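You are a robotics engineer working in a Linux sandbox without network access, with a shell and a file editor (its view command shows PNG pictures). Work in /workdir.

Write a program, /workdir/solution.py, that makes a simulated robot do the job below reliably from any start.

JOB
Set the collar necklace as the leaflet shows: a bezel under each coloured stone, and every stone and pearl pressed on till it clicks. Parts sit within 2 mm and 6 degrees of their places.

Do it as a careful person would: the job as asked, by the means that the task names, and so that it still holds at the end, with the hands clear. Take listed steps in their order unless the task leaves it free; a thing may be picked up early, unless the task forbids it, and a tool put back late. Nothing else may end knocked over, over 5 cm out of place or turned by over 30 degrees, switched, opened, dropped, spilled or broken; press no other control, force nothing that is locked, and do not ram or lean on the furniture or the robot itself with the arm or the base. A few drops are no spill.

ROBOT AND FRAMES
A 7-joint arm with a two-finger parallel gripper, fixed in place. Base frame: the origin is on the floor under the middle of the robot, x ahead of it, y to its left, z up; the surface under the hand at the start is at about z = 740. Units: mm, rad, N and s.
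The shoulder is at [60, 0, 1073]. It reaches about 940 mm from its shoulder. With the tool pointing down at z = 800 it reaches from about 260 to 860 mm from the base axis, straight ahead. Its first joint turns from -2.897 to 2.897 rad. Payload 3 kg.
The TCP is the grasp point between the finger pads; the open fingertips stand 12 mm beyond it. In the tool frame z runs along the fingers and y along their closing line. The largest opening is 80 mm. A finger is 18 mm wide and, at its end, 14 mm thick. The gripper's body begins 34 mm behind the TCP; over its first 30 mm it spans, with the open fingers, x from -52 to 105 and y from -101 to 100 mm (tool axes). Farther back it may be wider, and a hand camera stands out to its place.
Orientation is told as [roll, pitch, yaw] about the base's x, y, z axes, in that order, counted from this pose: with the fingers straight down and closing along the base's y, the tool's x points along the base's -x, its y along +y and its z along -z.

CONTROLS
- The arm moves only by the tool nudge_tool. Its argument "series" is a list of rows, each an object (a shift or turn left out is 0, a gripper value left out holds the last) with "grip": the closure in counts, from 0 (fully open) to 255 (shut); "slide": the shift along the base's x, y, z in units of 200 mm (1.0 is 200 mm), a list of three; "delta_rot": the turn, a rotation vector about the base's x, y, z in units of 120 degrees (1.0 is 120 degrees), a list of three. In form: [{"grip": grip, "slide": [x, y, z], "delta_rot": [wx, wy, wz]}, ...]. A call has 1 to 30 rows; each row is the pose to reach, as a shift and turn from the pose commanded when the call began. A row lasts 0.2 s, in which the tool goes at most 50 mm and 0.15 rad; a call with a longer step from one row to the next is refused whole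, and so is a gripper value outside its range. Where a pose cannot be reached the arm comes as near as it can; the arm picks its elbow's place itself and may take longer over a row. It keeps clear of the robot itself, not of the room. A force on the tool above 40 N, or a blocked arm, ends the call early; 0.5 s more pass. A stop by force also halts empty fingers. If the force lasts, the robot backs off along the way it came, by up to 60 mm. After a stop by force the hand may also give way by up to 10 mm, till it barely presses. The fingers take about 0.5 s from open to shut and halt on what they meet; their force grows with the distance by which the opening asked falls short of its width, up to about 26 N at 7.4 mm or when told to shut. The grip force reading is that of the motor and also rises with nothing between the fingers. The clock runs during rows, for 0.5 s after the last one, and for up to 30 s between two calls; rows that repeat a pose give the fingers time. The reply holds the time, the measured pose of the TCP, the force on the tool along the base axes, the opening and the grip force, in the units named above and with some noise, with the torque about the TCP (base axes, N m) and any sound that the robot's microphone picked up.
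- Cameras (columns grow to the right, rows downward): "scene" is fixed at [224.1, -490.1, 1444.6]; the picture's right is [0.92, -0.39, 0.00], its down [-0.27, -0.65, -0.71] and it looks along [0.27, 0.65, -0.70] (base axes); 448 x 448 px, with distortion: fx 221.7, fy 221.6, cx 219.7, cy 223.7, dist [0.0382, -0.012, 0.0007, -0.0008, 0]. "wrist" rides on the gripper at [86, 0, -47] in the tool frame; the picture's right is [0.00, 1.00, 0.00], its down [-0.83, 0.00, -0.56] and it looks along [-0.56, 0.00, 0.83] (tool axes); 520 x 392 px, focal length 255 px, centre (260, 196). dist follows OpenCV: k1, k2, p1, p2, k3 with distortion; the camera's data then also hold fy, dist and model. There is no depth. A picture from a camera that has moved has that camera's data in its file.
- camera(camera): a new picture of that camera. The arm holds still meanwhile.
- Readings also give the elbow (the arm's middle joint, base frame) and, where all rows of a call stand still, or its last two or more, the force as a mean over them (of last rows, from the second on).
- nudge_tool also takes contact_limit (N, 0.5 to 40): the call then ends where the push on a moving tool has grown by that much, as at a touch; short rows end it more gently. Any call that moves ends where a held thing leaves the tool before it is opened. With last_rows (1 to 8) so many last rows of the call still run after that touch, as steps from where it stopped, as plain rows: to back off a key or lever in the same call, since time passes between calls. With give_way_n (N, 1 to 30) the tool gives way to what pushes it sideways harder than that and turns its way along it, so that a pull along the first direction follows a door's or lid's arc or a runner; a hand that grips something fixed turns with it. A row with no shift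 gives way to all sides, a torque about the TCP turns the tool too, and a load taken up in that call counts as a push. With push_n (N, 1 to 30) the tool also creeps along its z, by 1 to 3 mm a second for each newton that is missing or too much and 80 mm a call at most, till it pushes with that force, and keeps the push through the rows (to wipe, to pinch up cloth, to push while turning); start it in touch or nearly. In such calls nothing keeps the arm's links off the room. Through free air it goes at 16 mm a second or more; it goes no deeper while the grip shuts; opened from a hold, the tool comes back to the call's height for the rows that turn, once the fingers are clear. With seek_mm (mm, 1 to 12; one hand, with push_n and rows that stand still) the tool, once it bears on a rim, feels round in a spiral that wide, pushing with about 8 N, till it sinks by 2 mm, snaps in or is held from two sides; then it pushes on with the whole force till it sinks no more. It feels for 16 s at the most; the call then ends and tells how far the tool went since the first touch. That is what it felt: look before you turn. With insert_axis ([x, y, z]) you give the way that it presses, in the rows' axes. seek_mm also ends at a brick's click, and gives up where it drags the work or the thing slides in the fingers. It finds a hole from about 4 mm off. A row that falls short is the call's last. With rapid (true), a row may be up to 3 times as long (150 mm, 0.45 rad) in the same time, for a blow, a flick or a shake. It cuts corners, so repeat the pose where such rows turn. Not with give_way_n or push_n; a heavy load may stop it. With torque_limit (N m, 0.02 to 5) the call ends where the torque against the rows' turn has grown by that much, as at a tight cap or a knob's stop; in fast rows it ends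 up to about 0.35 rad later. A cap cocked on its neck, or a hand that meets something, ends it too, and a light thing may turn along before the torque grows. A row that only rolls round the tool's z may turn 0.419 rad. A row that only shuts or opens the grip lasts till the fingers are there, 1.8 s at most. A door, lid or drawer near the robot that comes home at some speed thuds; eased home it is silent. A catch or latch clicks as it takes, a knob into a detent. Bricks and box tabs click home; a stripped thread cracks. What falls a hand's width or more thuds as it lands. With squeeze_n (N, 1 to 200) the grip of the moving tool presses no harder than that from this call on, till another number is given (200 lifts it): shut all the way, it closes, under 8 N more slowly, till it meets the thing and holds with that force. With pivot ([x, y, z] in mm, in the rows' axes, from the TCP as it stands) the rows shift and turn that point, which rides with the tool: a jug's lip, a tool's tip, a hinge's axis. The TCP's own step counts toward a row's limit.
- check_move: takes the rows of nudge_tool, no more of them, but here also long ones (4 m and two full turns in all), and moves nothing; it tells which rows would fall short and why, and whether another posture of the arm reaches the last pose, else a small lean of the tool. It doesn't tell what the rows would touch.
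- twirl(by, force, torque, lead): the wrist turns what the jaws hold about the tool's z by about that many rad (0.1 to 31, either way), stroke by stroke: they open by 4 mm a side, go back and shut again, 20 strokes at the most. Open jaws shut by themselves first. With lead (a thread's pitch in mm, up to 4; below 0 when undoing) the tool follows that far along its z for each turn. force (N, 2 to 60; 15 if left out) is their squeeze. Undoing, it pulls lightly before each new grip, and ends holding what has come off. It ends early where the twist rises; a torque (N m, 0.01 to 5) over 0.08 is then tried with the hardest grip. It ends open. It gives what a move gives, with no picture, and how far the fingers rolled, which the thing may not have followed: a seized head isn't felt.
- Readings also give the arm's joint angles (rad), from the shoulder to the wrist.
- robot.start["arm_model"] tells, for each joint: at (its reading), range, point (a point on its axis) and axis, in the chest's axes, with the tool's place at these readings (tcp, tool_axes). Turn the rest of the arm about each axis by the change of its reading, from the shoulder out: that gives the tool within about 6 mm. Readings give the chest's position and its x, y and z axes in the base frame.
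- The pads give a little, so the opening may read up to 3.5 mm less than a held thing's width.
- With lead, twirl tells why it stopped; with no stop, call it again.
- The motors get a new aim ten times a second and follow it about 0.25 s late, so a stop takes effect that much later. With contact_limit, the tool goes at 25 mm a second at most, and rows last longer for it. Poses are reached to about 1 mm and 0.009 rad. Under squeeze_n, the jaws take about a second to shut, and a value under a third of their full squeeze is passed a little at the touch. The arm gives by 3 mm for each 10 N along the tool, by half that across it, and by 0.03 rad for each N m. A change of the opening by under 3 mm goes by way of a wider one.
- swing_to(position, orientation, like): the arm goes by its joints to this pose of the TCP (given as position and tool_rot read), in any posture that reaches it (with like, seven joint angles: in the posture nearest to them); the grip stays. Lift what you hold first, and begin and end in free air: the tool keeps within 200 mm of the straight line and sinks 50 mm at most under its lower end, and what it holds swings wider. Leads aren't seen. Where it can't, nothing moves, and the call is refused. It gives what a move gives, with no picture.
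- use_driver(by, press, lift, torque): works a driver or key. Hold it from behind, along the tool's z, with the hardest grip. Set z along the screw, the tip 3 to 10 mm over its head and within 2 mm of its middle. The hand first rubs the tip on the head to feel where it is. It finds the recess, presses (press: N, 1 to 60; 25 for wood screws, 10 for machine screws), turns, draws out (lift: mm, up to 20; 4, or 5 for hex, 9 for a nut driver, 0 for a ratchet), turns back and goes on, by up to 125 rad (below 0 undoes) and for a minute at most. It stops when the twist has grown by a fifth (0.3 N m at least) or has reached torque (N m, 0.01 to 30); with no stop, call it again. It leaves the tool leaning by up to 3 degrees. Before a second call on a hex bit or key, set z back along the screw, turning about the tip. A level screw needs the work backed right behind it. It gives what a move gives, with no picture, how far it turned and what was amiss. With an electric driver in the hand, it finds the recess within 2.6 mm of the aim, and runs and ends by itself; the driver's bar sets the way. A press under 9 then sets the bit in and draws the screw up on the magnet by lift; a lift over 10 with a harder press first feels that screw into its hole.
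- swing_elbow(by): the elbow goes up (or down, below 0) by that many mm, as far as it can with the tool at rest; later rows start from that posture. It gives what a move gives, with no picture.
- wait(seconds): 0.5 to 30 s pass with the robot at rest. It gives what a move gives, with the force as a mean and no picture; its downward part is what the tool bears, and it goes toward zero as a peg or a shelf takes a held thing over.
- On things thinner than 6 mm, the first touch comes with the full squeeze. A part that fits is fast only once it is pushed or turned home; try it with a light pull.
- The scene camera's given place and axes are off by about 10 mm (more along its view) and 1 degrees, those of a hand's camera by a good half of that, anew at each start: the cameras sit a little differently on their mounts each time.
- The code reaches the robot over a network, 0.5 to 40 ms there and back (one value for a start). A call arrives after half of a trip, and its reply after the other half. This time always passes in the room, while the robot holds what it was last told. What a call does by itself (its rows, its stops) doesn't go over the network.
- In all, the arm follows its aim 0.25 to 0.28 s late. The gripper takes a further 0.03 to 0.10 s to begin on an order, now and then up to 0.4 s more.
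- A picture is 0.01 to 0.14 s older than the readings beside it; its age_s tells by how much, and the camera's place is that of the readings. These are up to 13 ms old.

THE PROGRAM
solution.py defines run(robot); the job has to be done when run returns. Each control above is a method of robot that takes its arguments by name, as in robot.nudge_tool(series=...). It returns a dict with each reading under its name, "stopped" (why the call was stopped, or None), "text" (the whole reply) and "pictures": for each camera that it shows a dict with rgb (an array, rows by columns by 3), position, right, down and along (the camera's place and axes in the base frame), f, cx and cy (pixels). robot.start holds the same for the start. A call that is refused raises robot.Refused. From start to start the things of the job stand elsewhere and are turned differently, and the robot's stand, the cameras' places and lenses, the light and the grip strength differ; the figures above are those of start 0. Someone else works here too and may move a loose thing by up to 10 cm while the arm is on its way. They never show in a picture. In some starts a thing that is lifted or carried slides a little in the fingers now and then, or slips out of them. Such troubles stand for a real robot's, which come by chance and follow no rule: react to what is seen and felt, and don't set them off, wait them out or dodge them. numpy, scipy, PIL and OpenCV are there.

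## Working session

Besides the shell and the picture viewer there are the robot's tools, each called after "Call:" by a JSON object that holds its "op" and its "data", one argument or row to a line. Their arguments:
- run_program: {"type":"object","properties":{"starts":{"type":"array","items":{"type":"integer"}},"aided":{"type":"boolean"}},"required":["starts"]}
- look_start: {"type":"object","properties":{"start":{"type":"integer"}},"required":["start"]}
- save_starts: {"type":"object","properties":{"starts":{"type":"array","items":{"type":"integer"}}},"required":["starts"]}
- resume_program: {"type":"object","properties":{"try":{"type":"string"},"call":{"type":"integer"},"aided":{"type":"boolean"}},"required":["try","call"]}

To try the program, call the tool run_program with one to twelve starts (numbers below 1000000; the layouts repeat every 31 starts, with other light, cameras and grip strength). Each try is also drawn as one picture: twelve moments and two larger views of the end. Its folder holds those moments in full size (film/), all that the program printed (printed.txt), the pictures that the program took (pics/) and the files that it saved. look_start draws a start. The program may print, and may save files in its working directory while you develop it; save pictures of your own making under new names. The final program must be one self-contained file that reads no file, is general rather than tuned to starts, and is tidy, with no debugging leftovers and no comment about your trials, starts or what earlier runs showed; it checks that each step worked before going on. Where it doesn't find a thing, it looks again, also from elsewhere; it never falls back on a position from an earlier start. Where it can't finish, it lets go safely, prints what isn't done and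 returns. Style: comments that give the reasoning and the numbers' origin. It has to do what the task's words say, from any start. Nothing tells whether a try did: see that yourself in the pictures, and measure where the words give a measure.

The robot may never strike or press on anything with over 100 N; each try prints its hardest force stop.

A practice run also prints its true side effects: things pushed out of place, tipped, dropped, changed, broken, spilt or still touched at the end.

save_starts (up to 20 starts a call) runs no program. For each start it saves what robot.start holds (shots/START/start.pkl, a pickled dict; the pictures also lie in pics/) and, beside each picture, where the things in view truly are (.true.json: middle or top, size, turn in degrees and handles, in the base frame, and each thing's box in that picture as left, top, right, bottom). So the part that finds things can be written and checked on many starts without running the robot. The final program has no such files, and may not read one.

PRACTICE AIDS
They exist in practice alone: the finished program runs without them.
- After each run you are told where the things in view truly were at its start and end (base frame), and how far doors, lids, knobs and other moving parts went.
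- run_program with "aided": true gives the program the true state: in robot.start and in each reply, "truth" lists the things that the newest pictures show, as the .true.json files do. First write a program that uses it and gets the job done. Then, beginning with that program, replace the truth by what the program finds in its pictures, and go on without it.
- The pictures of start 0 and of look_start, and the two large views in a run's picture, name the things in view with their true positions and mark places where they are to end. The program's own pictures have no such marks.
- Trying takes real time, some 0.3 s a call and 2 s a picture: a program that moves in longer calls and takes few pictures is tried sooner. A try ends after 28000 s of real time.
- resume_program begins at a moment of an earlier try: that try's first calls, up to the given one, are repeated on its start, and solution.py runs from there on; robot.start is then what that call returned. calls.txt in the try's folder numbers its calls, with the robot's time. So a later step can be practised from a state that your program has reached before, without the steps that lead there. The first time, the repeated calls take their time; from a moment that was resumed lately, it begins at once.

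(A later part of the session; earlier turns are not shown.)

```bash
cd /workdir; cat src/40_*.py
```

```text
# ---------------------------------------------------------------------------------------------
# The parts and how they are seen
# ---------------------------------------------------------------------------------------------

class Shape:
    """A cylinder with a dome that begins at its shoulder, and circles (radius, height, side) that show
    on its top (side 1) or its underside (side -1). Heights count from its underside; grip is that of
    the fingertips when it is set."""

    def __init__(self, radius, shoulder, height, grip, circles=()):
        self.radius, self.shoulder, self.height, self.grip, self.circles = radius, shoulder, height, grip, circles
        self.is_bezel = shoulder == height

    def extent(self, cosine):
        """How far it reaches from its centre in a direction whose angle with its axis has that cosine."""
        sine = np.sqrt(np.maximum(1 - cosine ** 2, 0))
        rim = self.radius * sine + np.where(cosine > 0, self.shoulder - self.height / 2, -self.height / 2) * cosine
        return np.maximum(rim, self.height / 2 * cosine)


# Sizes as measured in close pictures. The fingertips stay 2 mm over the plate, or over the bezel's rim.
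BEZEL = Shape(13.5, 6.9, 6.9, 2.0, [(10.8, 5.6, 1), (5.0, 2.3, 1), (5.0, 0.0, -1)])
LARGE_BEZEL = Shape(16.5, 6.9, 6.9, 2.0, [(13.7, 5.8, 1), (5.0, 2.4, 1), (5.0, 0.0, -1)])
STONE, LARGE_STONE, PEARL = Shape(9.8, 13.7, 17.0, 6.5), Shape(12.7, 14.3, 18.0, 6.5), Shape(7.35, 10.4, 13.0, 3.0)
# Each kind's shape and tint (see tint_of). A lamp's colour cast shifts a tint by about 0.05.
KINDS = {"large gold bezel": (LARGE_BEZEL, (0.40, 0.055)), "gold bezel": (BEZEL, (0.40, 0.055)),
         "silver bezel": (BEZEL, (0.07, 0.005)), "red stone": (LARGE_STONE, (0.42, -0.21)),
         "teal stone": (STONE, (-0.16, 0.15)), "orange stone": (STONE, (0.46, -0.03)),
         "purple stone": (STONE, (-0.03, -0.19)), "pearl": (PEARL, (0.09, 0.005))}


def cone(axis, degrees, count):
    """That many directions, at that angle all round the axis."""
    first = unit(np.cross(axis, [0.8, 0.6, 0.01]))
    around = heading(np.arange(count) * 2 * np.pi / count)[:, :2] @ np.array([first, np.cross(axis, first)])
    return axis * np.cos(degrees * DEG) + around * np.sin(degrees * DEG)


def square(half, step):
    return grid(*[np.arange(-half, half + 0.01, step)] * 2, [0.0])


class Part:
    """foot is the point under its centre, at the height of its lowest point."""

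    def __init__(self, kind, foot, axis=UP, score=0.0):
        self.kind, self.shape, self.foot, self.axis, self.score = kind, KINDS[kind][0], foot, axis, score
        self.centre = foot + self.shape.extent(-axis[2]) * UP
        self.tilt = np.arccos(np.clip(axis[2], -1, 1))

    def ring(self, radius, height):
        return self.centre + (height - self.shape.height / 2) * self.axis + radius * cone(self.axis, 90, 16)

    def covers(self, centre):
        """Is that too near for another part's centre?"""
        return np.hypot(*(centre - self.centre)[:2]) < self.shape.radius + 6

    def shows_in(self, view):
        """The score of its outline in that one view, which may be half a mm out."""
        return edge_scores(self.shape, view, self.centre[None], self.axis[None], square(0.6, 0.3)).max()

    def rims(self):
        return np.vstack([self.ring(self.shape.radius, height) for height in (0, self.shape.shoulder)])


def outline(shape, centres, axes, eye, count):
    """Where the part shows edges from that eye, for each pose: points, and the stretch of edge that
    each stands for as a vector (0 where it is hidden). It is worked out with x toward the eye."""
    toward = eye - centres
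    rise = (toward * axes).sum(1, keepdims=True)
    front = unit(toward - rise * axes + 1e-6)
    level = np.maximum((toward * front).sum(1, keepdims=True), 1e-3)
    radius, dome = shape.radius, shape.height - shape.shoulder + 1e-6
    # The line of sight grazes the wall at x = wall, and the dome (a paraboloid) at x = brow.
    wall = np.minimum(radius ** 2 / level, radius)
    brow = np.clip(-rise * radius ** 2 / (2 * dome * level), -radius, radius)
    angles = (np.arange(count) + 0.5) * 2 * np.pi / count
    cos, sin, n = np.cos(angles), np.sin(angles), count // 8

    def circle(r, height, weight):
        arc = weight * r * 2 * np.pi / count
        return r * cos, r * sin, height, -sin * arc, cos * arc, 0

    # A crease inside the silhouette is fainter than the silhouette, and counts half.
    near = radius * cos > wall
    pieces = [circle(radius, shape.shoulder, np.where(near, np.where(brow > wall, 1, 0.5), radius * cos > brow)),
              circle(radius, 0, np.where(near, np.where(rise > 0, 1, 0.5), rise < 0))]
    pieces += [circle(r, height, np.clip(4 * side * rise / np.hypot(rise, level) - 0.6, 0, 1))
               for r, height, side in shape.circles]
    pieces.append((wall, np.sqrt(radius ** 2 - wall ** 2) * np.repeat([-1, 1], n),
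                   np.tile(np.arange(n) + 0.5, 2) * shape.shoulder / n, 0, 0, shape.shoulder / n))
    step = np.sqrt(radius ** 2 - brow ** 2) / n
    y = (np.arange(-n, n) + 0.5) * step
    pieces.append((brow, y, shape.height - dome * (brow ** 2 + y ** 2) / radius ** 2,
                   0, step, -2 * dome * y * step / radius ** 2))
    local = np.concatenate([np.stack(np.broadcast_arrays(*piece, rise)[:6], -1) for piece in pieces], 1)
    frames = np.stack([front, np.cross(axes, front), axes], 1)
    return (centres - axes * shape.height / 2)[:, None] + local[..., :3] @ frames, local[..., 3:] @ frames


def edge_scores(shape, view, centres, axes, shifts, count=24):
    """For each pose (rows) and each small shift of it (columns): how much of the picture's edges the
    outline explains, in circumferences of the part. Where an edge is under 0.15, it counts against."""
    points, runs = outline(shape, centres, axes, view.eye, count)
    shown = np.abs(runs).sum((0, 2)) > 1e-3
    points, runs = points[:, shown], runs[:, shown]
    pixels = view.project(points)
    x, y = np.moveaxis(view.project(points + runs * 0.1) - pixels, -1, 0)
    middle = centres.mean(0)
    length, whole = np.hypot(x, y) + 1e-9, 0.1 * 2 * np.pi * shape.radius * view.scale(middle)
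    weights = np.stack([y * y - x * x, -2 * x * y], -1) / (length * whole)[..., None]
    slides = (view.project(middle + shifts) - view.project(middle)).astype(np.float32)
    places = pixels.astype(np.float32)[:, None] + slides[:, None]
    edges = read(view.edges, places.reshape(-1, pixels.shape[1], 2)).reshape(len(axes), len(shifts), -1)
    found = (edges @ weights.reshape(len(axes), -1, 1).astype(np.float32))[..., 0]
    return found - 0.15 * length.sum(1, keepdims=True) / whole


def best_parts(kind, views, foot, axes, shifts, keep=1, count=24):
    """The best shift for each of the best few axes. Upright is by far the commonest way to lie, and
    a bezel on its head the rarest, so a tilt must earn its keep."""
    shape = KINDS[kind][0]
    centres = foot + shape.extent(-axes[:, 2:]) * UP
    scores = np.mean([edge_scores(shape, view, centres, axes, shifts, count) for view in views], 0)
    scores -= np.interp(axes[:, 2:], [-1, -0.5, -0.1, 0, 0.1, 0.99, 1],
                        [0.15 if shape.is_bezel else 0.05, 0.07, 0.07, 0.02, 0.07, 0.03, 0])
    return [Part(kind, foot + shifts[scores[k].argmax()], axes[k], float(scores[k].max()))
            for k in np.argsort(-scores.max(1))[:keep]]


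def refined(part, views, *rounds):
    """Climbs to the nearest best pose; each round is a step in mm and one in degrees."""
    for step, turn in rounds:
        axes = np.vstack([part.axis, cone(part.axis, turn, 6), cone(part.axis, 2 * turn, 12)])
        if part.tilt < 12 * DEG:
            axes = np.vstack([UP, axes])
        elif abs(part.axis[2]) < 0.2:
            axes = np.vstack([unit(axes[:7] * [1, 1, 0]), axes])
        part, = best_parts(part.kind, views, part.foot, axes, square(3 * step, step))
    return part


def socket_shows(part, views):
    """Above 0 where the underside of a stone faces the camera and its socket is dark, as it must be;
    below 0 where it is not. This tells the two ends apart, whose outlines are much alike."""
    total = 0.0
    for view in views:
        facing = np.clip(-2.5 * unit(view.eye - part.centre) @ part.axis - 0.75, 0, 1)
        hole, face = np.median(view.sample(view.rgb, np.array([part.ring(1.2, 0), part.ring(5.3, 0)])).max(2), 1)
        total += facing * np.clip(0.75 - hole / (face + 1), -0.2, 0.2)
    return 0.0 if part.shape.is_bezel else total / len(views)


def unlikely_rest(part, ground):
    """A penalty for a pose that cuts into the ground, floats over it, or is tilted with no edge to lean on."""
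    rims = part.rims()
    # Edges are known to 3 mm.
    low, high = ground.under(rims, -3), ground.under(rims, 3)
    leans = 6 * DEG < part.tilt < 75 * DEG or 105 * DEG < part.tilt < 160 * DEG
    return (0.3 * ((low - rims[:, 2]).max() > 2) + 0.15 * (part.foot[2] - high.max() > 2)
            + 0.15 * (leans and high.max() - part.foot[2] < 1.5))


def fit_part(kind, views, guess, doubt, ground):
    """The best resting pose within doubt mm of the guess: upright, with one side on an edge, on its
    side or on its head."""
    is_bezel = KINDS[kind][0].is_bezel
    tilted = np.vstack([cone(UP, 12, 6), cone(UP, 24, 12), -UP] + ([] if is_bezel else [cone(UP, 90, 24)]))
    heights, cells = np.unique(ground.under(guess + square(16, 2)), return_counts=True)
    starts = []
    for z in heights[np.argsort(-cells)[:2]]:
        for axes, keep in ((UP[None], 1), (tilted, 3)):
            starts += best_parts(kind, views, np.r_[guess[:2], z], axes, square(doubt, 0.8), keep, 16)

    def judged(part, *rounds):
        part = refined(part, views, *rounds)
        part.score += socket_shows(part, views) - unlikely_rest(part, ground)
        return part

    best = max((judged(part, (0.4, 4)) for part in starts), key=lambda part: part.score)
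    ends = [best] if is_bezel else [best, judged(Part(kind, best.foot, -best.axis), (0.6, 5))]
    return max((judged(part, (0.25, 2.5), (0.12, 1.2)) for part in ends), key=lambda part: part.score)


def tint_of(views, points):
    """(red against blue, green against both) at the points. Glare only pales a colour, so the view
    with the strongest one counts."""
    tints = []
    for view in views:
        rgb = view.sample(view.rgb, points[None])[0] + 4.0
        r, g, b = np.median(rgb / rgb.sum(1, keepdims=True), 0)
        tints.append(np.array([r - b, (2 * g - r - b) / np.sqrt(3)]))
    return max(tints, key=lambda tint: np.hypot(tint[0] - 0.07, tint[1]))


def off_colour(kind, tint):
    """A penalty that is 0 within the spread of that kind's tint, and 0.3 at the next kind's."""
    return max(0.0, 2 * np.hypot(*(tint - KINDS[kind][1]) * [1, 2]) - 0.2)


def too_dull(part, views):
    """A penalty for a pearl that is no brighter than its surroundings: a board's corner, or a bezel's hole."""
    ratios = []
    for view in views:
        round_sight = cone(unit(view.eye - part.centre), 90, 16)
        shades = view.sample(view.rgb, part.centre + np.array([4 * round_sight, 14 * round_sight])).mean(2)
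        inside, outside = np.percentile(shades, 70, axis=1)
        ratios.append(inside / (outside + 1))
    return np.clip(1.0 - max(ratios), 0, 0.4) if part.shape is PEARL else 0.0


def identify(views, guess, doubt, ground):
    """The part that best explains what the views show at the guess (a centre)."""
    tint = tint_of(views, guess + np.vstack([r * cone(UP, 90, 12) for r in (6.5, 8)]))
    parts = [fit_part(kind, views, guess, doubt, ground)
             for kind in sorted(KINDS, key=lambda kind: off_colour(kind, tint))[:3]]
    for part in parts:
        face = np.vstack([part.ring(r * part.shape.radius, 0.7 * part.shape.shoulder) for r in (0.5, 0.7)])
        part.score -= off_colour(part.kind, tint_of(views, face)) + too_dull(part, views)
    return max(parts, key=lambda part: part.score * np.sqrt(part.shape.radius))


def views_of(views, ground, point, radius):
    """The three nearest views that show the point and so many mm round it."""
    views = [view for view in views if view.sees(point, radius) and ground.in_sight(view.eye, point + 4 * UP)]
    return sorted(views, key=lambda view: np.linalg.norm(view.eye - point))[:3]


def tiles_at(ground, middles, highest):
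    """Tiles, 32 mm square, round the middles: one on each level of the ground that fills a tenth of the
    square and is no higher than that over the bench."""
    tiles = []
    for middle in middles[ground.collar.to_local(middles)[:, 0] > FRONT_EDGE - 16]:
        levels, cells = np.unique(ground.under(middle + square(16, 4) @ ground.collar.axes.T), return_counts=True)
        tiles += [np.r_[middle[:2], z] for z in levels[(cells > 8) & (levels < ground.collar.origin[2] + highest)]]
    return tiles


def likely_places(views, ground, tiles):
    """Centres in the tiles where a view shows something like an upright part, the likeliest first.
    The outline is worked out once for each tile and slid over it."""
    rows = []
    for tile in tiles:
        for view in views_of(views, ground, tile + 6 * UP, 0)[:2]:
            # An edge's crest is about 1.5 pixels wide.
            shifts = square(16, np.clip(1.5 / view.scale(tile), 0.8, 2)) @ ground.collar.axes.T
            shifts = shifts[ground.under(tile + shifts, -3) < tile[2] + 8]
            for shape in (BEZEL, LARGE_BEZEL, STONE, LARGE_STONE, PEARL):
                centre = tile + UP * shape.height / 2
                scores = edge_scores(shape, view, centre[None], UP[None], shifts, 16)[0]
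                rows += [(scores[k], *(centre + shifts[k])) for k in np.argsort(-scores)[:30] if scores[k] > 0.13]
    places = []
    for _, *centre in sorted(rows, reverse=True):
        if all(np.hypot(*(centre - other)[:2]) > 16 for other in places):
            places.append(np.array(centre))
    return places


def find_parts(views, ground, tiles):
    """All the parts in the tiles. Real ones score 0.25 to 1.2; shadows and corners, mostly under 0.2."""
    found = []
    for place in likely_places(views, ground, tiles):
        near = views_of(views, ground, place, 12)
        if near and not any(part.covers(place) for part in found if part.score > 0.4):
            found.append(identify(near, place, 6, ground))
    return [part for part in found if part.score > 0.18]


def distinct(found):
    """Of finds that overlap, the one that explains the most edge."""
    parts = []
    for part in sorted(found, key=lambda part: -part.score * np.sqrt(part.shape.radius)):
        if not any(other.covers(part.centre) for other in parts):
            parts.append(part)
    return parts


# What shows of a bare stud, each with the height of its underside over the bench.
FLANGE, POST = (Shape(4.3, 1.0, 1.0, 0), PLATE_TOP + 1.2), (Shape(2.1, 5.4, 6.7, 0), PLATE_TOP + 2)


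def fit_collar(view, collar, landmarks, half, step, turns):
    """(score, Frame) where the landmarks, as [(shape, centre in the collar's frame)], best fit the view."""
    shifts, best = square(half, step), (0.0, collar)
    seen = [(shape, centre) for shape, centre in landmarks if view.sees(collar.to_base(centre), shape.radius)]
    for turn in turns if seen else ():
        turned = Frame(*collar.origin, collar.yaw + turn)
        scores = np.mean([edge_scores(shape, view, turned.to_base(centre)[None], UP[None], shifts)[0]
                          for shape, centre in seen], 0)
        if scores.max() > best[0]:
            best = float(scores.max()), Frame(*(collar.origin + shifts[scores.argmax()]), turned.yaw)
    return best
```

```bash
cd /workdir; cat src/50_*.py src/55_*.py src/60_*.py
```

```text
# ---------------------------------------------------------------------------------------------
# The arm
# ---------------------------------------------------------------------------------------------

CAMERA_AT = np.array([86.0, 0.0, -47.0])
CAMERA_SLANT = 34.2 * DEG
ROW_SHIFT, ROW_TURN, CALL_ROWS = 48.0, 0.144, 30


class Pose:
    def __init__(self, position, yaw, lean=0.0):
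        self.position, self.yaw, self.lean = np.array(position, float), float(yaw), float(lean)
        self.axes = tool_axes(yaw, lean)

    def shifted(self, shift):
        return Pose(self.position + shift, self.yaw, self.lean)

    def at_height(self, z):
        return self.shifted((z - self.position[2]) * UP)

    def steps_to(self, goal, step=ROW_SHIFT):
        """Evenly spaced poses up to the goal, each within one row's limits of the one before."""
        shift, yaw, lean = goal.position - self.position, goal.yaw - self.yaw, goal.lean - self.lean
        n = int(np.ceil(max(np.linalg.norm(shift) / step, np.hypot(yaw, lean) / ROW_TURN, 1e-6)))
        return [Pose(self.position + shift * t, self.yaw + yaw * t, self.lean + lean * t)
                for t in np.arange(1, n + 1) / n]


def camera_pose(target, distance, slant, yaw, lean=0.0):
    """The pose whose camera sees the target from that distance, along a ray slanting toward yaw."""
    eye = target - distance * (heading(yaw) * np.sin(slant) - UP * np.cos(slant))
    return Pose(eye - tool_axes(yaw, lean) @ CAMERA_AT, yaw, lean)


class Arm:
    """Rows count from the commanded pose, which no reading tells, so it is tracked here."""

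    def __init__(self, robot):
        self.robot, self.reading = robot, robot.start
        self.mount = np.zeros(6)
        self.counts, self.clicks = 0, 0
        self.aim_axes = self.axes
        self.aim = Pose(self.position, robot.start["tool_rot"][2])
        joints = robot.start["arm_model"]["point"]
        self.shoulder = np.array(robot.start["chest position"]) + joints[0]

    @property
    def position(self):
        return np.array(self.reading["position"], float)

    @property
    def axes(self):
        return Rotation.from_euler("xyz", self.reading["tool_rot"]).as_matrix() @ tool_axes(0, 0)

    @property
    def opening(self):
        return self.reading["grip_width"]

    def bearing(self, position):
        return np.arctan2(position[..., 1] - self.shoulder[1], position[..., 0] - self.shoulder[0])

    def stretch(self, position, axes):
        """From shoulder to wrist. The wrist is 207 mm up the tool and 88 mm across it, toward the
        shoulder; upper arm and forearm together are 719 mm long (all from the arm model)."""
        z = axes[..., 2]
        line = position - 207 * z - self.shoulder
        along = (line * z).sum(-1)
        return np.hypot(along, np.linalg.norm(line - along[..., None] * z, axis=-1) - 88)

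    def wrist_allows(self, position, yaw):
        """The last joint allows -2.08 to 3.65 rad from the bearing; a margin is left for the elbow."""
        turn = yaw - self.bearing(position)
        return (turn > -1.85) & (turn < 3.4)

    def reaches(self, position, yaw, lean, stretch=705):
        length = self.stretch(position, tool_axes(yaw, lean))
        return (length < stretch) & (length > 215) & self.wrist_allows(position, yaw)

    def move(self, *goals, step=ROW_SHIFT, opening=None, rest=0, **options):
        """Sets the opening in a row of its own, goes straight through the goals and rests for so many
        rows; False if the robot stopped on the way."""
        poses = [self.aim]
        for goal in goals:
            poses += poses[-1].steps_to(goal, step)
        poses += [poses[-1]] * rest
        counts = self.counts if opening is None else int(np.clip(round(255 * (1 - opening / 80)), 0, 255))
        if counts == self.counts:
            del poses[0]
        self.counts = counts
        while poses:
            # A rotation vector wraps at half a turn, so a call turns by less.
            n = next((k for k, pose in enumerate(poses) if k == CALL_ROWS or abs(pose.yaw - self.aim.yaw) > 2.8),
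                     len(poses))
            if not self.call(poses[:n], options):
                return False
            poses = poses[n:]
        return True

    def call(self, poses, options):
        rows = [{"grip": self.counts,
                 "slide": ((pose.position - self.aim.position) / 200).tolist(),
                 "delta_rot": (Rotation.from_matrix(pose.axes @ self.aim_axes.T).as_rotvec() / (120 * DEG)).tolist()}
                for pose in poses]
        start = self.aim
        self.reading = self.robot.nudge_tool(series=rows, **options)
        self.clicks += "snap" in str(self.reading.get("heard"))
        stopped = self.reading["stopped"]
        if not stopped and "push_n" not in options:
            self.aim, self.aim_axes = poses[-1], poses[-1].axes
        elif "on the row's line" in str(stopped):
            way = [start] + poses
            fine = [pose for a, b in zip(way, way[1:]) for pose in [a] + a.steps_to(b, 0.2)]
            self.aim = min(fine, key=lambda pose: np.linalg.norm(pose.position - self.position)
                           + 20 * np.linalg.norm(pose.axes - self.axes))
            self.aim_axes = self.aim.axes
        else:
            self.aim_axes = self.axes
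            y, z = self.aim_axes[:, 1], self.aim_axes[:, 2]
            yaw = start.yaw + wrap(np.arctan2(-y[0], y[1]) - start.yaw)
            self.aim = Pose(self.position, yaw, np.arcsin(z @ heading(yaw)))
        return not stopped

    def trim(self, position, within):
        """The arm lands up to 3 mm off its aim, but its readings are true to 0.1 mm."""
        for _ in range(3):
            error = (position - self.position) * [1, 1, 0]
            if np.linalg.norm(error) < within or not self.move(self.aim.shifted(error)):
                break

    def look(self):
        picture = self.robot.camera(camera="wrist")["pictures"]["wrist"]
        return View(picture, self.mount, (self.position, self.axes, self.opening))


def hand_is_clear(room, positions, axes, opening, reach=0.0):
    """For each pose: do the hand, the fingers and a part that reaches so far past the fingertips
    pass over the map, with 12 mm to spare sideways for the corners that the arm cuts?"""
    fingers = np.vstack(both_fingers(FINGER, opening) + [[[x, 0, TIP + reach] for x in (-14, 0, 14)]])
    return room.clearance(positions, axes, np.vstack([HAND_BODY, fingers]), 12) > 7


def plan_route(arm, room, goal, opening, reach=0.0):
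    """Waypoints to the goal, or None. The lowest way that is clear comes first, so that a part that
    slips has little height to fall; then ways that are higher or drawn back from the leaflet."""
    def drawn_back(pose, z, back):
        return pose.at_height(max(z, pose.position[2])).shifted(-back * room.collar.axes[:, 0])

    def clear(way):
        poses = [pose for a, b in zip(way, way[1:]) for pose in a.steps_to(b, 12)]
        positions, axes = np.array([p.position for p in poses]), np.array([p.axes for p in poses])
        # Straight up from the start and straight down to the goal is the caller's to check.
        upright = [np.linalg.norm((positions - end.position)[:, :2], axis=1) < 0.5 for end in (way[0], way[-1])]
        alike = [np.abs(axes - end.axes).max((1, 2)) < 1e-6 for end in (way[0], way[-1])]
        exempt = (upright[0] & alike[0]) | (upright[1] & alike[1])
        stretch = arm.stretch(positions, axes)
        return (exempt | hand_is_clear(room, positions, axes, opening, reach) & (stretch < 717) & (stretch > 200)).all()

    start, bench = arm.aim, room.collar.origin[2]
    for back_start, back_goal in ((0, 0), (60, 0), (0, 60), (60, 60), (130, 130), (220, 220)):
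        for height in (0, 45, 55, 65, 75, 95, 130, 180):
            z = bench + height
            way = [start, drawn_back(start, z, 0), drawn_back(start, z, back_start),
                   drawn_back(goal, z, back_goal), drawn_back(goal, z, 0), goal]
            way = [start] + [b for a, b in zip(way, way[1:])
                             if np.abs(b.position - a.position).max() > 0.01 or np.abs(b.axes - a.axes).max() > 1e-6]
            if len(way) == 1 or clear(way):
                return way[1:]
    return None


def viewpoints(arm, room, target, distance, slant, yaws, yaw_weight):
    """Poses that see the target about as asked, toward one of the yaws, and are reached and clear;
    the nearest to the wish first."""
    options = grid(np.arange(-120, 181, 15), np.arange(-20, 31, 10), np.arange(-5, 65, 5), [1, 1.25, 1.6])
    yaw, leans, slants = room.collar.yaw + options[:, 0] * DEG, options[:, 1] * DEG, options[:, 2] * DEG
    axes = tool_axes(yaw, leans)
    eyes = target - distance * options[:, 3:] * (heading(yaw) * np.sin(slants)[:, None] - UP * np.cos(slants)[:, None])
    positions = eyes - axes @ CAMERA_AT
    # The picture ends 37 degrees above the camera's axis, and the fingers begin 17 degrees below it.
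    off_axis = slants - leans - CAMERA_SLANT
    good = np.flatnonzero(arm.reaches(positions, yaw, leans) & (off_axis > -25 * DEG) & (off_axis < 13 * DEG))
    good = good[hand_is_clear(room, positions[good] - 8 * UP, axes[good], 80)]
    cost = (np.abs(slants - slant) + yaw_weight * np.abs(wrap(yaw[:, None] - yaws)).min(1) + 0.5 * np.abs(leans)
            + 0.05 * np.abs(yaw - arm.aim.yaw) + options[:, 3] + 2 * ~room.in_sight(eyes, target + 4 * UP))
    return [Pose(positions[k], yaw[k], leans[k]) for k in good[np.argsort(cost[good])][:12]]


# ---------------------------------------------------------------------------------------------
# Grips
# ---------------------------------------------------------------------------------------------

# With the fingertips on the bench, the gripper's body touches it just beyond the first lean and the
# camera just beyond the second.
LEAN_BACK, LEAN_FORWARD = -44 * DEG, 21 * DEG
# A part that is held within this of the tool's axis can go straight on to its stud.
TRUE_ENOUGH = 8 * DEG
# Each finger opens by this much to let go: more than the arm strays as it rises, and room is short on the collar.
RELEASE_GAP = 3.0


class Hold:
    """A part in the hand: its centre and its axis in the tool's axes, and its width between the pads."""

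    def __init__(self, kind, offset, axis, width):
        self.kind, self.shape, self.offset, self.axis, self.width = kind, KINDS[kind][0], offset, axis, width
        self.upright_lean = np.arctan2(-axis[0], -axis[2])
        self.past_tips = offset[2] + self.shape.extent(axis[2]) - TIP
        grip_error = self.past_tips - self.shape.grip
        self.is_true = (-axis[2] > np.cos(TRUE_ENOUGH) and abs(axis[1]) < 0.09 and abs(offset[0]) < 5
                        and -1.5 < grip_error < self.shape.shoulder - self.shape.grip - 3)

    def position_for(self, foot, axes):
        """Where the TCP is when the part's lowest point is at the height of foot and its centre over it."""
        return foot + self.shape.extent(-(axes @ self.axis)[..., 2:]) * UP - axes @ self.offset


def swept_fingers(width, opening):
    """Points about 3 mm apart on the fingers' ends and sides, from the part's width out to the opening."""
    points = []
    for z in (TIP, 8, 4, 0, -6, -14, -24, -34):
        wide, thick = (np.interp(-z, -FINGER[::4, 2], FINGER[3::4, k]) for k in (0, 1))
        layer = spread((-wide, wide, 7), ((width - opening) / 2, thick, 7), [z])
        points.append(layer if z == TIP else layer[(np.abs(layer[:, 0]) == wide) | (layer[:, 1] == thick)])
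    return np.vstack(both_fingers(np.vstack(points), opening))


def room_to_work(room, positions, axes, width, opening):
    """For each pose: how far it must be raised to clear the map, and a cost for how tight it then is."""
    fingers = swept_fingers(width, opening)
    gaps = [room.clearance(positions, axes, fingers, margin) for margin in (1, 3, 6)]
    body = [room.clearance(positions, axes, HAND_BODY, margin) for margin in (3, 12)]
    lift = np.maximum(np.maximum(1.0 - gaps[0], 2.5 - body[0]), 0)
    return lift, 14 * (gaps[1] + lift < 0.5) + 4 * (gaps[2] + lift < 0.5) + 8 * (body[1] + lift < 2)


def plan_grasp(arm, room, part, failed_yaws):
    """The best (pose, opening, width) to take the part, or None. Best is to hold it along its axis.
    Next best is a hold from which it can be set down as nearly upright as may be. Costs are in
    degrees of tilt left over, or what is worth as much."""
    shape, lying = part.shape, abs(part.axis[2]) < 0.6
    yaws = arm.aim.yaw + np.arange(-240, 241, 15) * DEG
    if abs(part.axis[2]) < 0.995:
        yaws = np.r_[yaws, np.arctan2(part.axis[1], part.axis[0]) + np.arange(-4, 6) * np.pi / 2]
    plans = []
    for yaw in yaws[arm.wrist_allows(part.centre, yaws)]:
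        # Level pads can take a part by its wall or, when it lies on its side, by its ends.
        skew = abs(part.axis @ heading(yaw + np.pi / 2))
        by_ends = skew > 0.97
        if skew > (0.17 if lying else 0.5) and not by_ends:
            continue
        along = np.arctan2(-part.axis @ heading(yaw), part.axis[2])
        leans = np.r_[np.linspace(LEAN_BACK, LEAN_FORWARD, 9), np.array([0, 8, 26, 31]) * DEG, np.clip(along, -0.6, 0.6)]
        leans, across = grid(leans, [-6, -3, 0, 3, 6]).T
        axes, to_upright = tool_axes(yaw, leans), wrap(leans - along)
        aligned = np.abs(to_upright) < TRUE_ENOUGH
        depth = np.where(aligned, TIP + shape.grip - shape.height / 2, TIP - 6)
        positions = part.centre - axes[..., 0] * across[:, None] - axes[..., 2] * depth[:, None]
        width = shape.extent(skew) + shape.extent(-skew)
        for gap, price in ((4.0, 0), (2.2, 10)):
            lift, tight = room_to_work(room, positions, axes, width, width + 2 * gap)
            raised = positions + lift[:, None] * UP
            # How much of the line where a pad meets the wall is on the pad.
            line = part.centre + np.outer(np.linspace(0, shape.shoulder, 12) - shape.height / 2, part.axis)
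            x, _, z = np.moveaxis((line - raised[:, None]) @ axes, -1, 0)
            bite = (np.clip((TIP - z) / 2, 0, 1) * np.clip((9 - np.abs(x)) / 2, 0, 1)).mean(1) * shape.shoulder
            left_over = np.maximum(np.maximum(to_upright - LEAN_FORWARD, LEAN_BACK - to_upright), 0) / DEG
            cost = (price + tight + 3 * np.maximum(5.5 - bite, 0) + 1.5 * np.abs(across) + 0.1 * np.abs(leans) / DEG
                    + (150 if by_ends else left_over + 60 * skew + 0.2 * np.abs(to_upright) / DEG)
                    + 25 * ~(aligned & (skew < 0.09) & (lift < 1.5) & (np.abs(across) < 5))
                    + 3 * abs(yaw - arm.aim.yaw) + 2 * abs(yaw - room.collar.yaw)
                    + sum(40 * (abs(np.sin(yaw - failed)) < 0.35) for failed in failed_yaws))
            for k in np.flatnonzero((bite > 1.8) & arm.reaches(raised, yaw, leans)):
                plans.append((cost[k], raised[k], yaw, leans[k], width + 2 * gap, width))
    if not plans:
        return None
    _, position, yaw, lean, opening, width = min(plans, key=lambda plan: plan[0])
    return Pose(position, yaw, lean), opening, width


def plan_release(arm, room, hold, foot, leans, drop):
    """The best (cost, pose) to let the held part go at foot, from no more than drop mm over it, or None."""
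    yaws, leans = grid(arm.aim.yaw + np.arange(-240, 241, 10) * DEG, leans).T
    axes = tool_axes(yaws, leans)
    positions = hold.position_for(foot, axes)
    lift, tight = room_to_work(room, positions, axes, hold.width, hold.width + 2 * RELEASE_GAP)
    positions += lift[:, None] * UP
    cost = (np.abs(wrap(leans - hold.upright_lean)) / DEG + 6 * lift + tight
            + 3 * np.abs(yaws - arm.aim.yaw) + 2 * np.abs(yaws - room.collar.yaw))
    good = np.flatnonzero((lift <= drop) & arm.reaches(positions, yaws, leans))
    if not len(good):
        return None
    k = good[cost[good].argmin()]
    return cost[k], Pose(positions[k], yaws[k], leans[k])


def free_spots(arm, room, near):
    """Level places beside the block, well inside the bench and the arm's reach, the nearest first."""
    sideways = np.arange(190, 451, 15)
    spots = room.collar.to_base(grid(np.arange(FRONT_EDGE + 90, 40, 15), np.r_[-sideways, sideways], [0]))
    spots[:, 2] = room.under(spots)
    around = spots[:, None] + 18 * cone(UP, 90, 12)
    level = np.maximum(room.under(around, 14).max(1), spots[:, 2]) == room.under(around, -14).min(1)
    reached = arm.reaches(spots + 14 * UP, arm.bearing(spots), 0, 670) & (np.hypot(*spots[:, :2].T) > 380)
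    spots = spots[level & reached]
    return spots[np.argsort(np.linalg.norm(spots - near, axis=1))]


def plan_set_down(arm, room, hold):
    """(pose, foot) to stand the held part on a free spot, as upright as the hand can lean, or None."""
    leans = np.clip(hold.upright_lean, LEAN_BACK - 4 * DEG, LEAN_FORWARD + 8 * DEG) * np.array([1, 0.9, 0.75, 0.55, 0.3])
    plans, tried = [], []
    for spot in free_spots(arm, room, arm.position):
        way = np.linalg.norm(spot - arm.position) / 40
        if any(way + 12 > cost for cost, _, _ in plans):
            break
        if all(np.linalg.norm(spot - other) > 35 for other in tried):
            tried.append(spot)
            plan = plan_release(arm, room, hold, spot, leans, 6)
            plans += [(plan[0] + way, plan[1], spot)] if plan else []
    return min(plans, key=lambda plan: plan[0])[1:] if plans else None


def fit_held(view, hold):
    """(Hold, score) as the view shows it between the pads. One view can't tell a slide across the pads
    from one along them, so all of it is taken as across."""
    position, axes, _ = view.hand
    best = hold.offset, hold.axis
    for half, step, turns in ((12, 0.4, np.arange(-30, 31, 3)), (0.6, 0.1, np.arange(-3, 3.1, 1))):
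        part_axes = Rotation.from_rotvec(np.outer(turns * DEG, [0, 1, 0])).apply(best[1])
        shifts = grid(np.arange(-half, half + 0.01, step), [-0.4, 0, 0.4], [0])
        scores = edge_scores(hold.shape, view, np.tile(position + axes @ best[0], (len(turns), 1)),
                             part_axes @ axes.T, shifts @ axes.T, 32)
        scores -= 0.1 * np.linalg.norm(part_axes - hold.axis, axis=1, keepdims=True)
        a, s = np.unravel_index(scores.argmax(), scores.shape)
        best = best[0] + shifts[s] * [1, 0, 0], part_axes[a]
    return Hold(hold.kind, *best, hold.width), float(scores.max())
```

```bash
cd /workdir; cat src/70_*.py
```

```text
# ---------------------------------------------------------------------------------------------
# Keeping track of the workplace
# ---------------------------------------------------------------------------------------------

# The leaflet's steps in their order, as (kind, stud). Studs 0 to 6 are the outer row, 7 to 10 the inner.
STEPS = [(kind, stud) for kind, studs in (
    ("large gold bezel", [3]), ("gold bezel", [1, 5]), ("silver bezel", [0, 2, 4, 6]),
    ("red stone", [3]), ("teal stone", [2, 4]), ("orange stone", [1, 5]), ("purple stone", [0, 6]),
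    ("pearl", [7, 8, 9, 10])) for stud in studs]
# A stone or pearl that has clicked stands 3 mm over the plate.
SNAP_SEAT = PLATE_TOP + 3
# At this height the fingertips pass over the leaflet, the tallest thing on the bench.
SAFE_Z = BENCH_Z + 300
# Views of the studs as (turn, distance, slant, lean). Turning and leaning the hand between them
# tells an error of the camera's mount from a shift of the collar.
STUD_VIEWS = [(0, 230, 15, -20), (-60, 200, 15, -20), (-60, 190, 42, 10),
              (0, 175, 35, 0), (60, 190, 42, 10), (60, 200, 15, -20)]
# From 240 mm above these places (u, v) nearly all of the bench is seen twice.
SURVEY = [(-160, 220), (-160, 400), (-20, 400), (-20, 220), (80, 0), (-20, -220), (-20, -400), (-160, -400), (-160, -220)]


class Trouble(Exception):
    """A step went otherwise than planned. near is where a part may now lie unseen."""

    def __init__(self, message, near=None):
        super().__init__(message)
        self.near = near


class Crowded(Trouble):
    def __init__(self, part):
        super().__init__("there is no room for the fingers")
        self.part = part


class CollarMoved(Trouble):
    def __init__(self):
        super().__init__("the collar is not where it was")


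class Workplace:
    """Where everything is, with the looking that keeps it up to date and the moves that keep clear of it."""

    def __init__(self, arm):
        self.arm = arm
        self.collar = self.ground = self.hold = None
        self.loose, self.done = [], []
        self.surveys = 0

    def seat(self, kind, stud):
        return Part(kind, self.collar.to_base([*STUDS[stud, :2], PLATE_TOP if KINDS[kind][0].is_bezel else SNAP_SEAT]))

    def room(self, without=None):
        return self.ground.with_parts([part for part in self.loose if part is not without]
                                      + [self.seat(*step) for step in self.done])

    def landmarks(self, studs):
        """What shows uppermost on each of these studs, for fit_collar."""
        marks = []
        for stud in studs:
            parts = [self.seat(*step) for step in self.done if step[1] == stud][-1:]
            marks += [(part.shape, self.collar.to_local(part.centre)) for part in parts]
            bare = [FLANGE, POST] if not parts else [POST] if parts[0].shape.is_bezel else []
            marks += [(shape, [*STUDS[stud, :2], height + shape.height / 2]) for shape, height in bare]
        return marks

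    def move(self, *goals, **options):
        arrived = self.arm.move(*goals, **options)
        # The opening reads up to 3.5 mm less than what is held.
        if self.hold and self.arm.opening < self.hold.width - 5:
            self.hold = None
            raise Trouble("the part slipped out of the fingers", near=self.arm.position)
        return arrived

    def travel(self, *goals, **options):
        """A move through free air, where any stop is trouble."""
        if not self.move(*goals, **options):
            raise Trouble(self.arm.reading["stopped"])

    def go(self, pose, room, opening=None, rest=0):
        """False if there is no clear way or the arm falls short."""
        reach = max(self.hold.past_tips, 0) if self.hold else 0
        route = plan_route(self.arm, room, pose, opening or self.arm.opening, reach)
        if route is not None:
            self.travel(*route, opening=opening, rest=rest)
        return route is not None and np.linalg.norm(self.arm.position - pose.position) < 6

    def look_from(self, *goals):
        """A picture may be 0.14 s older than the pose that comes with it, so the arm first comes to rest."""
        self.travel(*goals, opening=80, rest=2)
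        return self.arm.look()

    def see(self, target, distance, slant, yaws=None):
        """A list with a view of the target, taken toward one of the yaws if they are given; or an empty one."""
        room = self.room()
        wish = ([self.collar.yaw], 0.1) if yaws is None else (yaws, 1.0)
        for pose in viewpoints(self.arm, room, target, distance, slant * DEG, *wish):
            if self.go(pose, room, 80, rest=2):
                return [self.arm.look()]
        return []

    def overlook(self, guess):
        """A view of that guess at the collar, by a way that needs no map."""
        middle = guess.to_base([-60, 0, PLATE_TOP])
        pose = camera_pose(middle, 390, 20 * DEG, self.arm.bearing(middle), -15 * DEG)
        # Between 330 and 520 mm from the base the hand is clear of the robot and of the shelf on the wall.
        out = np.hypot(*pose.position[:2])
        position = np.r_[pose.position[:2] * np.clip(out, 330, 520) / out, max(pose.position[2], SAFE_Z)]
        return self.look_from(self.arm.aim.at_height(max(self.arm.aim.position[2], SAFE_Z)),
                              Pose(position, pose.yaw, pose.lean))

    def stud_view(self, turn, distance, slant, lean):
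        return self.look_from(camera_pose(self.collar.to_base([-70, 0, STUD_MIDDLE]), distance, slant * DEG,
                                          self.collar.yaw + turn * DEG, lean * DEG))

    def find_collar(self):
        """Goes over the likeliest guess, and then the next, till the studs show; returns that view."""
        guesses = [match_collar(View(picture)) for picture in self.arm.robot.start["pictures"].values()]
        guesses += [(0.3, Frame(*(560 * heading(bearing))[:2], BENCH_Z, bearing)) for bearing in (-0.8, 0, 0.8)]
        for _ in range(10):
            guesses.sort(key=lambda guess: guess[0])
            score, guess = guesses.pop()
            view = self.overlook(guess)
            closer, guess = match_collar(view)
            if guess:
                # The studs score about 0.2, anything else under 0.05.
                gold, self.collar = match_studs(view, guess)
                if gold > 0.08:
                    return view
            guesses.append((min(closer, score - 0.2), guess or guesses[-1][1]))
        raise Trouble("the collar was not found")

    def calibrate(self):
        """Finds the collar and the camera's mount from the bare studs; returns the views taken."""
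        arm, view = self.arm, self.find_collar()
        sightings = [(view, find_studs(view, self.collar, 4))]
        for place in STUD_VIEWS:
            arm.mount, self.collar, _ = adjust(sightings, self.collar, arm.mount)
            view = self.stud_view(*place)
            sightings.append((view, find_studs(view, match_studs(view, self.collar)[1], 4)))
        arm.mount, self.collar, _ = adjust(sightings, self.collar, arm.mount)
        sightings = [(view, find_studs(view, self.collar, 3)) for view, _ in sightings[1:]]
        arm.mount, self.collar, error = adjust(sightings, self.collar, arm.mount)
        if error > 1 or sum(len(found) for _, found in sightings) < 30:
            raise Trouble("the views of the studs don't agree")
        return [view for view, _ in sightings]

    def find_collar_again(self):
        """Follows a collar that may have been moved, with whatever is on it by now; returns the views taken."""
        view, marks = self.overlook(self.collar), self.landmarks(range(len(STUDS)))
        guesses = [self.collar] + [Frame(*guess.origin[:2], self.collar.origin[2], guess.yaw)
                                   for guess in match_collar(view)[1:] if guess]
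        _, self.collar = max((fit_collar(view, guess, marks, 14, 1, np.arange(-7, 8) * DEG) for guess in guesses),
                             key=lambda fit: fit[0])
        views = [self.stud_view(*STUD_VIEWS[k]) for k in (0, 3)]
        for view in views:
            _, self.collar = fit_collar(view, self.collar, marks, 3, 0.2, np.arange(-6, 7) * DEG / 4)
        return views

    def survey(self, views):
        """Finds the leaflet, the boards and the loose parts. views are of the collar, from its front.
        A later survey looks from other sides, and on the block too."""
        collar, turn = self.collar, (0, 30, -30)[self.surveys % 3] * DEG
        views = views + [self.look_from(Pose(collar.to_base([-40, 0, 250]), collar.yaw, 12 * DEG))]
        leaflet, _ = find_leaflet(views, collar)
        self.ground = fixed_things(collar, [], leaflet)
        sides = {-1: [], 0: [], 1: []}
        for u, v in SURVEY:
            sides[np.sign(v)] += self.see(collar.to_base([u, v, 0]), 240, 0, [collar.yaw + turn])
        self.ground = fixed_things(collar, [find_board(sides[k], collar, k)[0] for k in (-1, 1) if sides[k]], leaflet)
        self.loose = []
        self.scan(sum(sides.values(), views), collar.to_base(grid(np.arange(-192, 200, 32), np.arange(-592, 593, 32), [0])),
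                  on_block=self.surveys > 0)
        self.surveys += 1

    def scan(self, views, middles, on_block=False):
        """Replaces what was known of the tiles round these middles by what the views show there."""
        highest = (PLATE_TOP if on_block else BOARD_TOP) + 3

        def low(part):
            return part.foot[2] - self.collar.origin[2] < highest

        def in_view(part):
            inside = np.abs((part.centre - middles) @ self.collar.axes)[:, :2].max(1).min() <= 16
            return inside and low(part) and views_of(views, self.ground, part.centre, 12)

        seats = [self.seat(*step) for step in self.done]
        found = [part for part in find_parts(views, self.ground, tiles_at(self.ground, middles, highest))
                 if low(part) and not any(seat.covers(part.centre) for seat in seats)]
        self.loose = distinct(found + [part for part in self.loose if not in_view(part)])

    def inspect(self, point, distance, half, on_block):
        """Looks at the square round the point afresh; returns the views."""
        views = self.see(point, distance, 12)
        self.scan(views, point + square(half, 32) @ self.collar.axes.T, on_block)
        return views
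```

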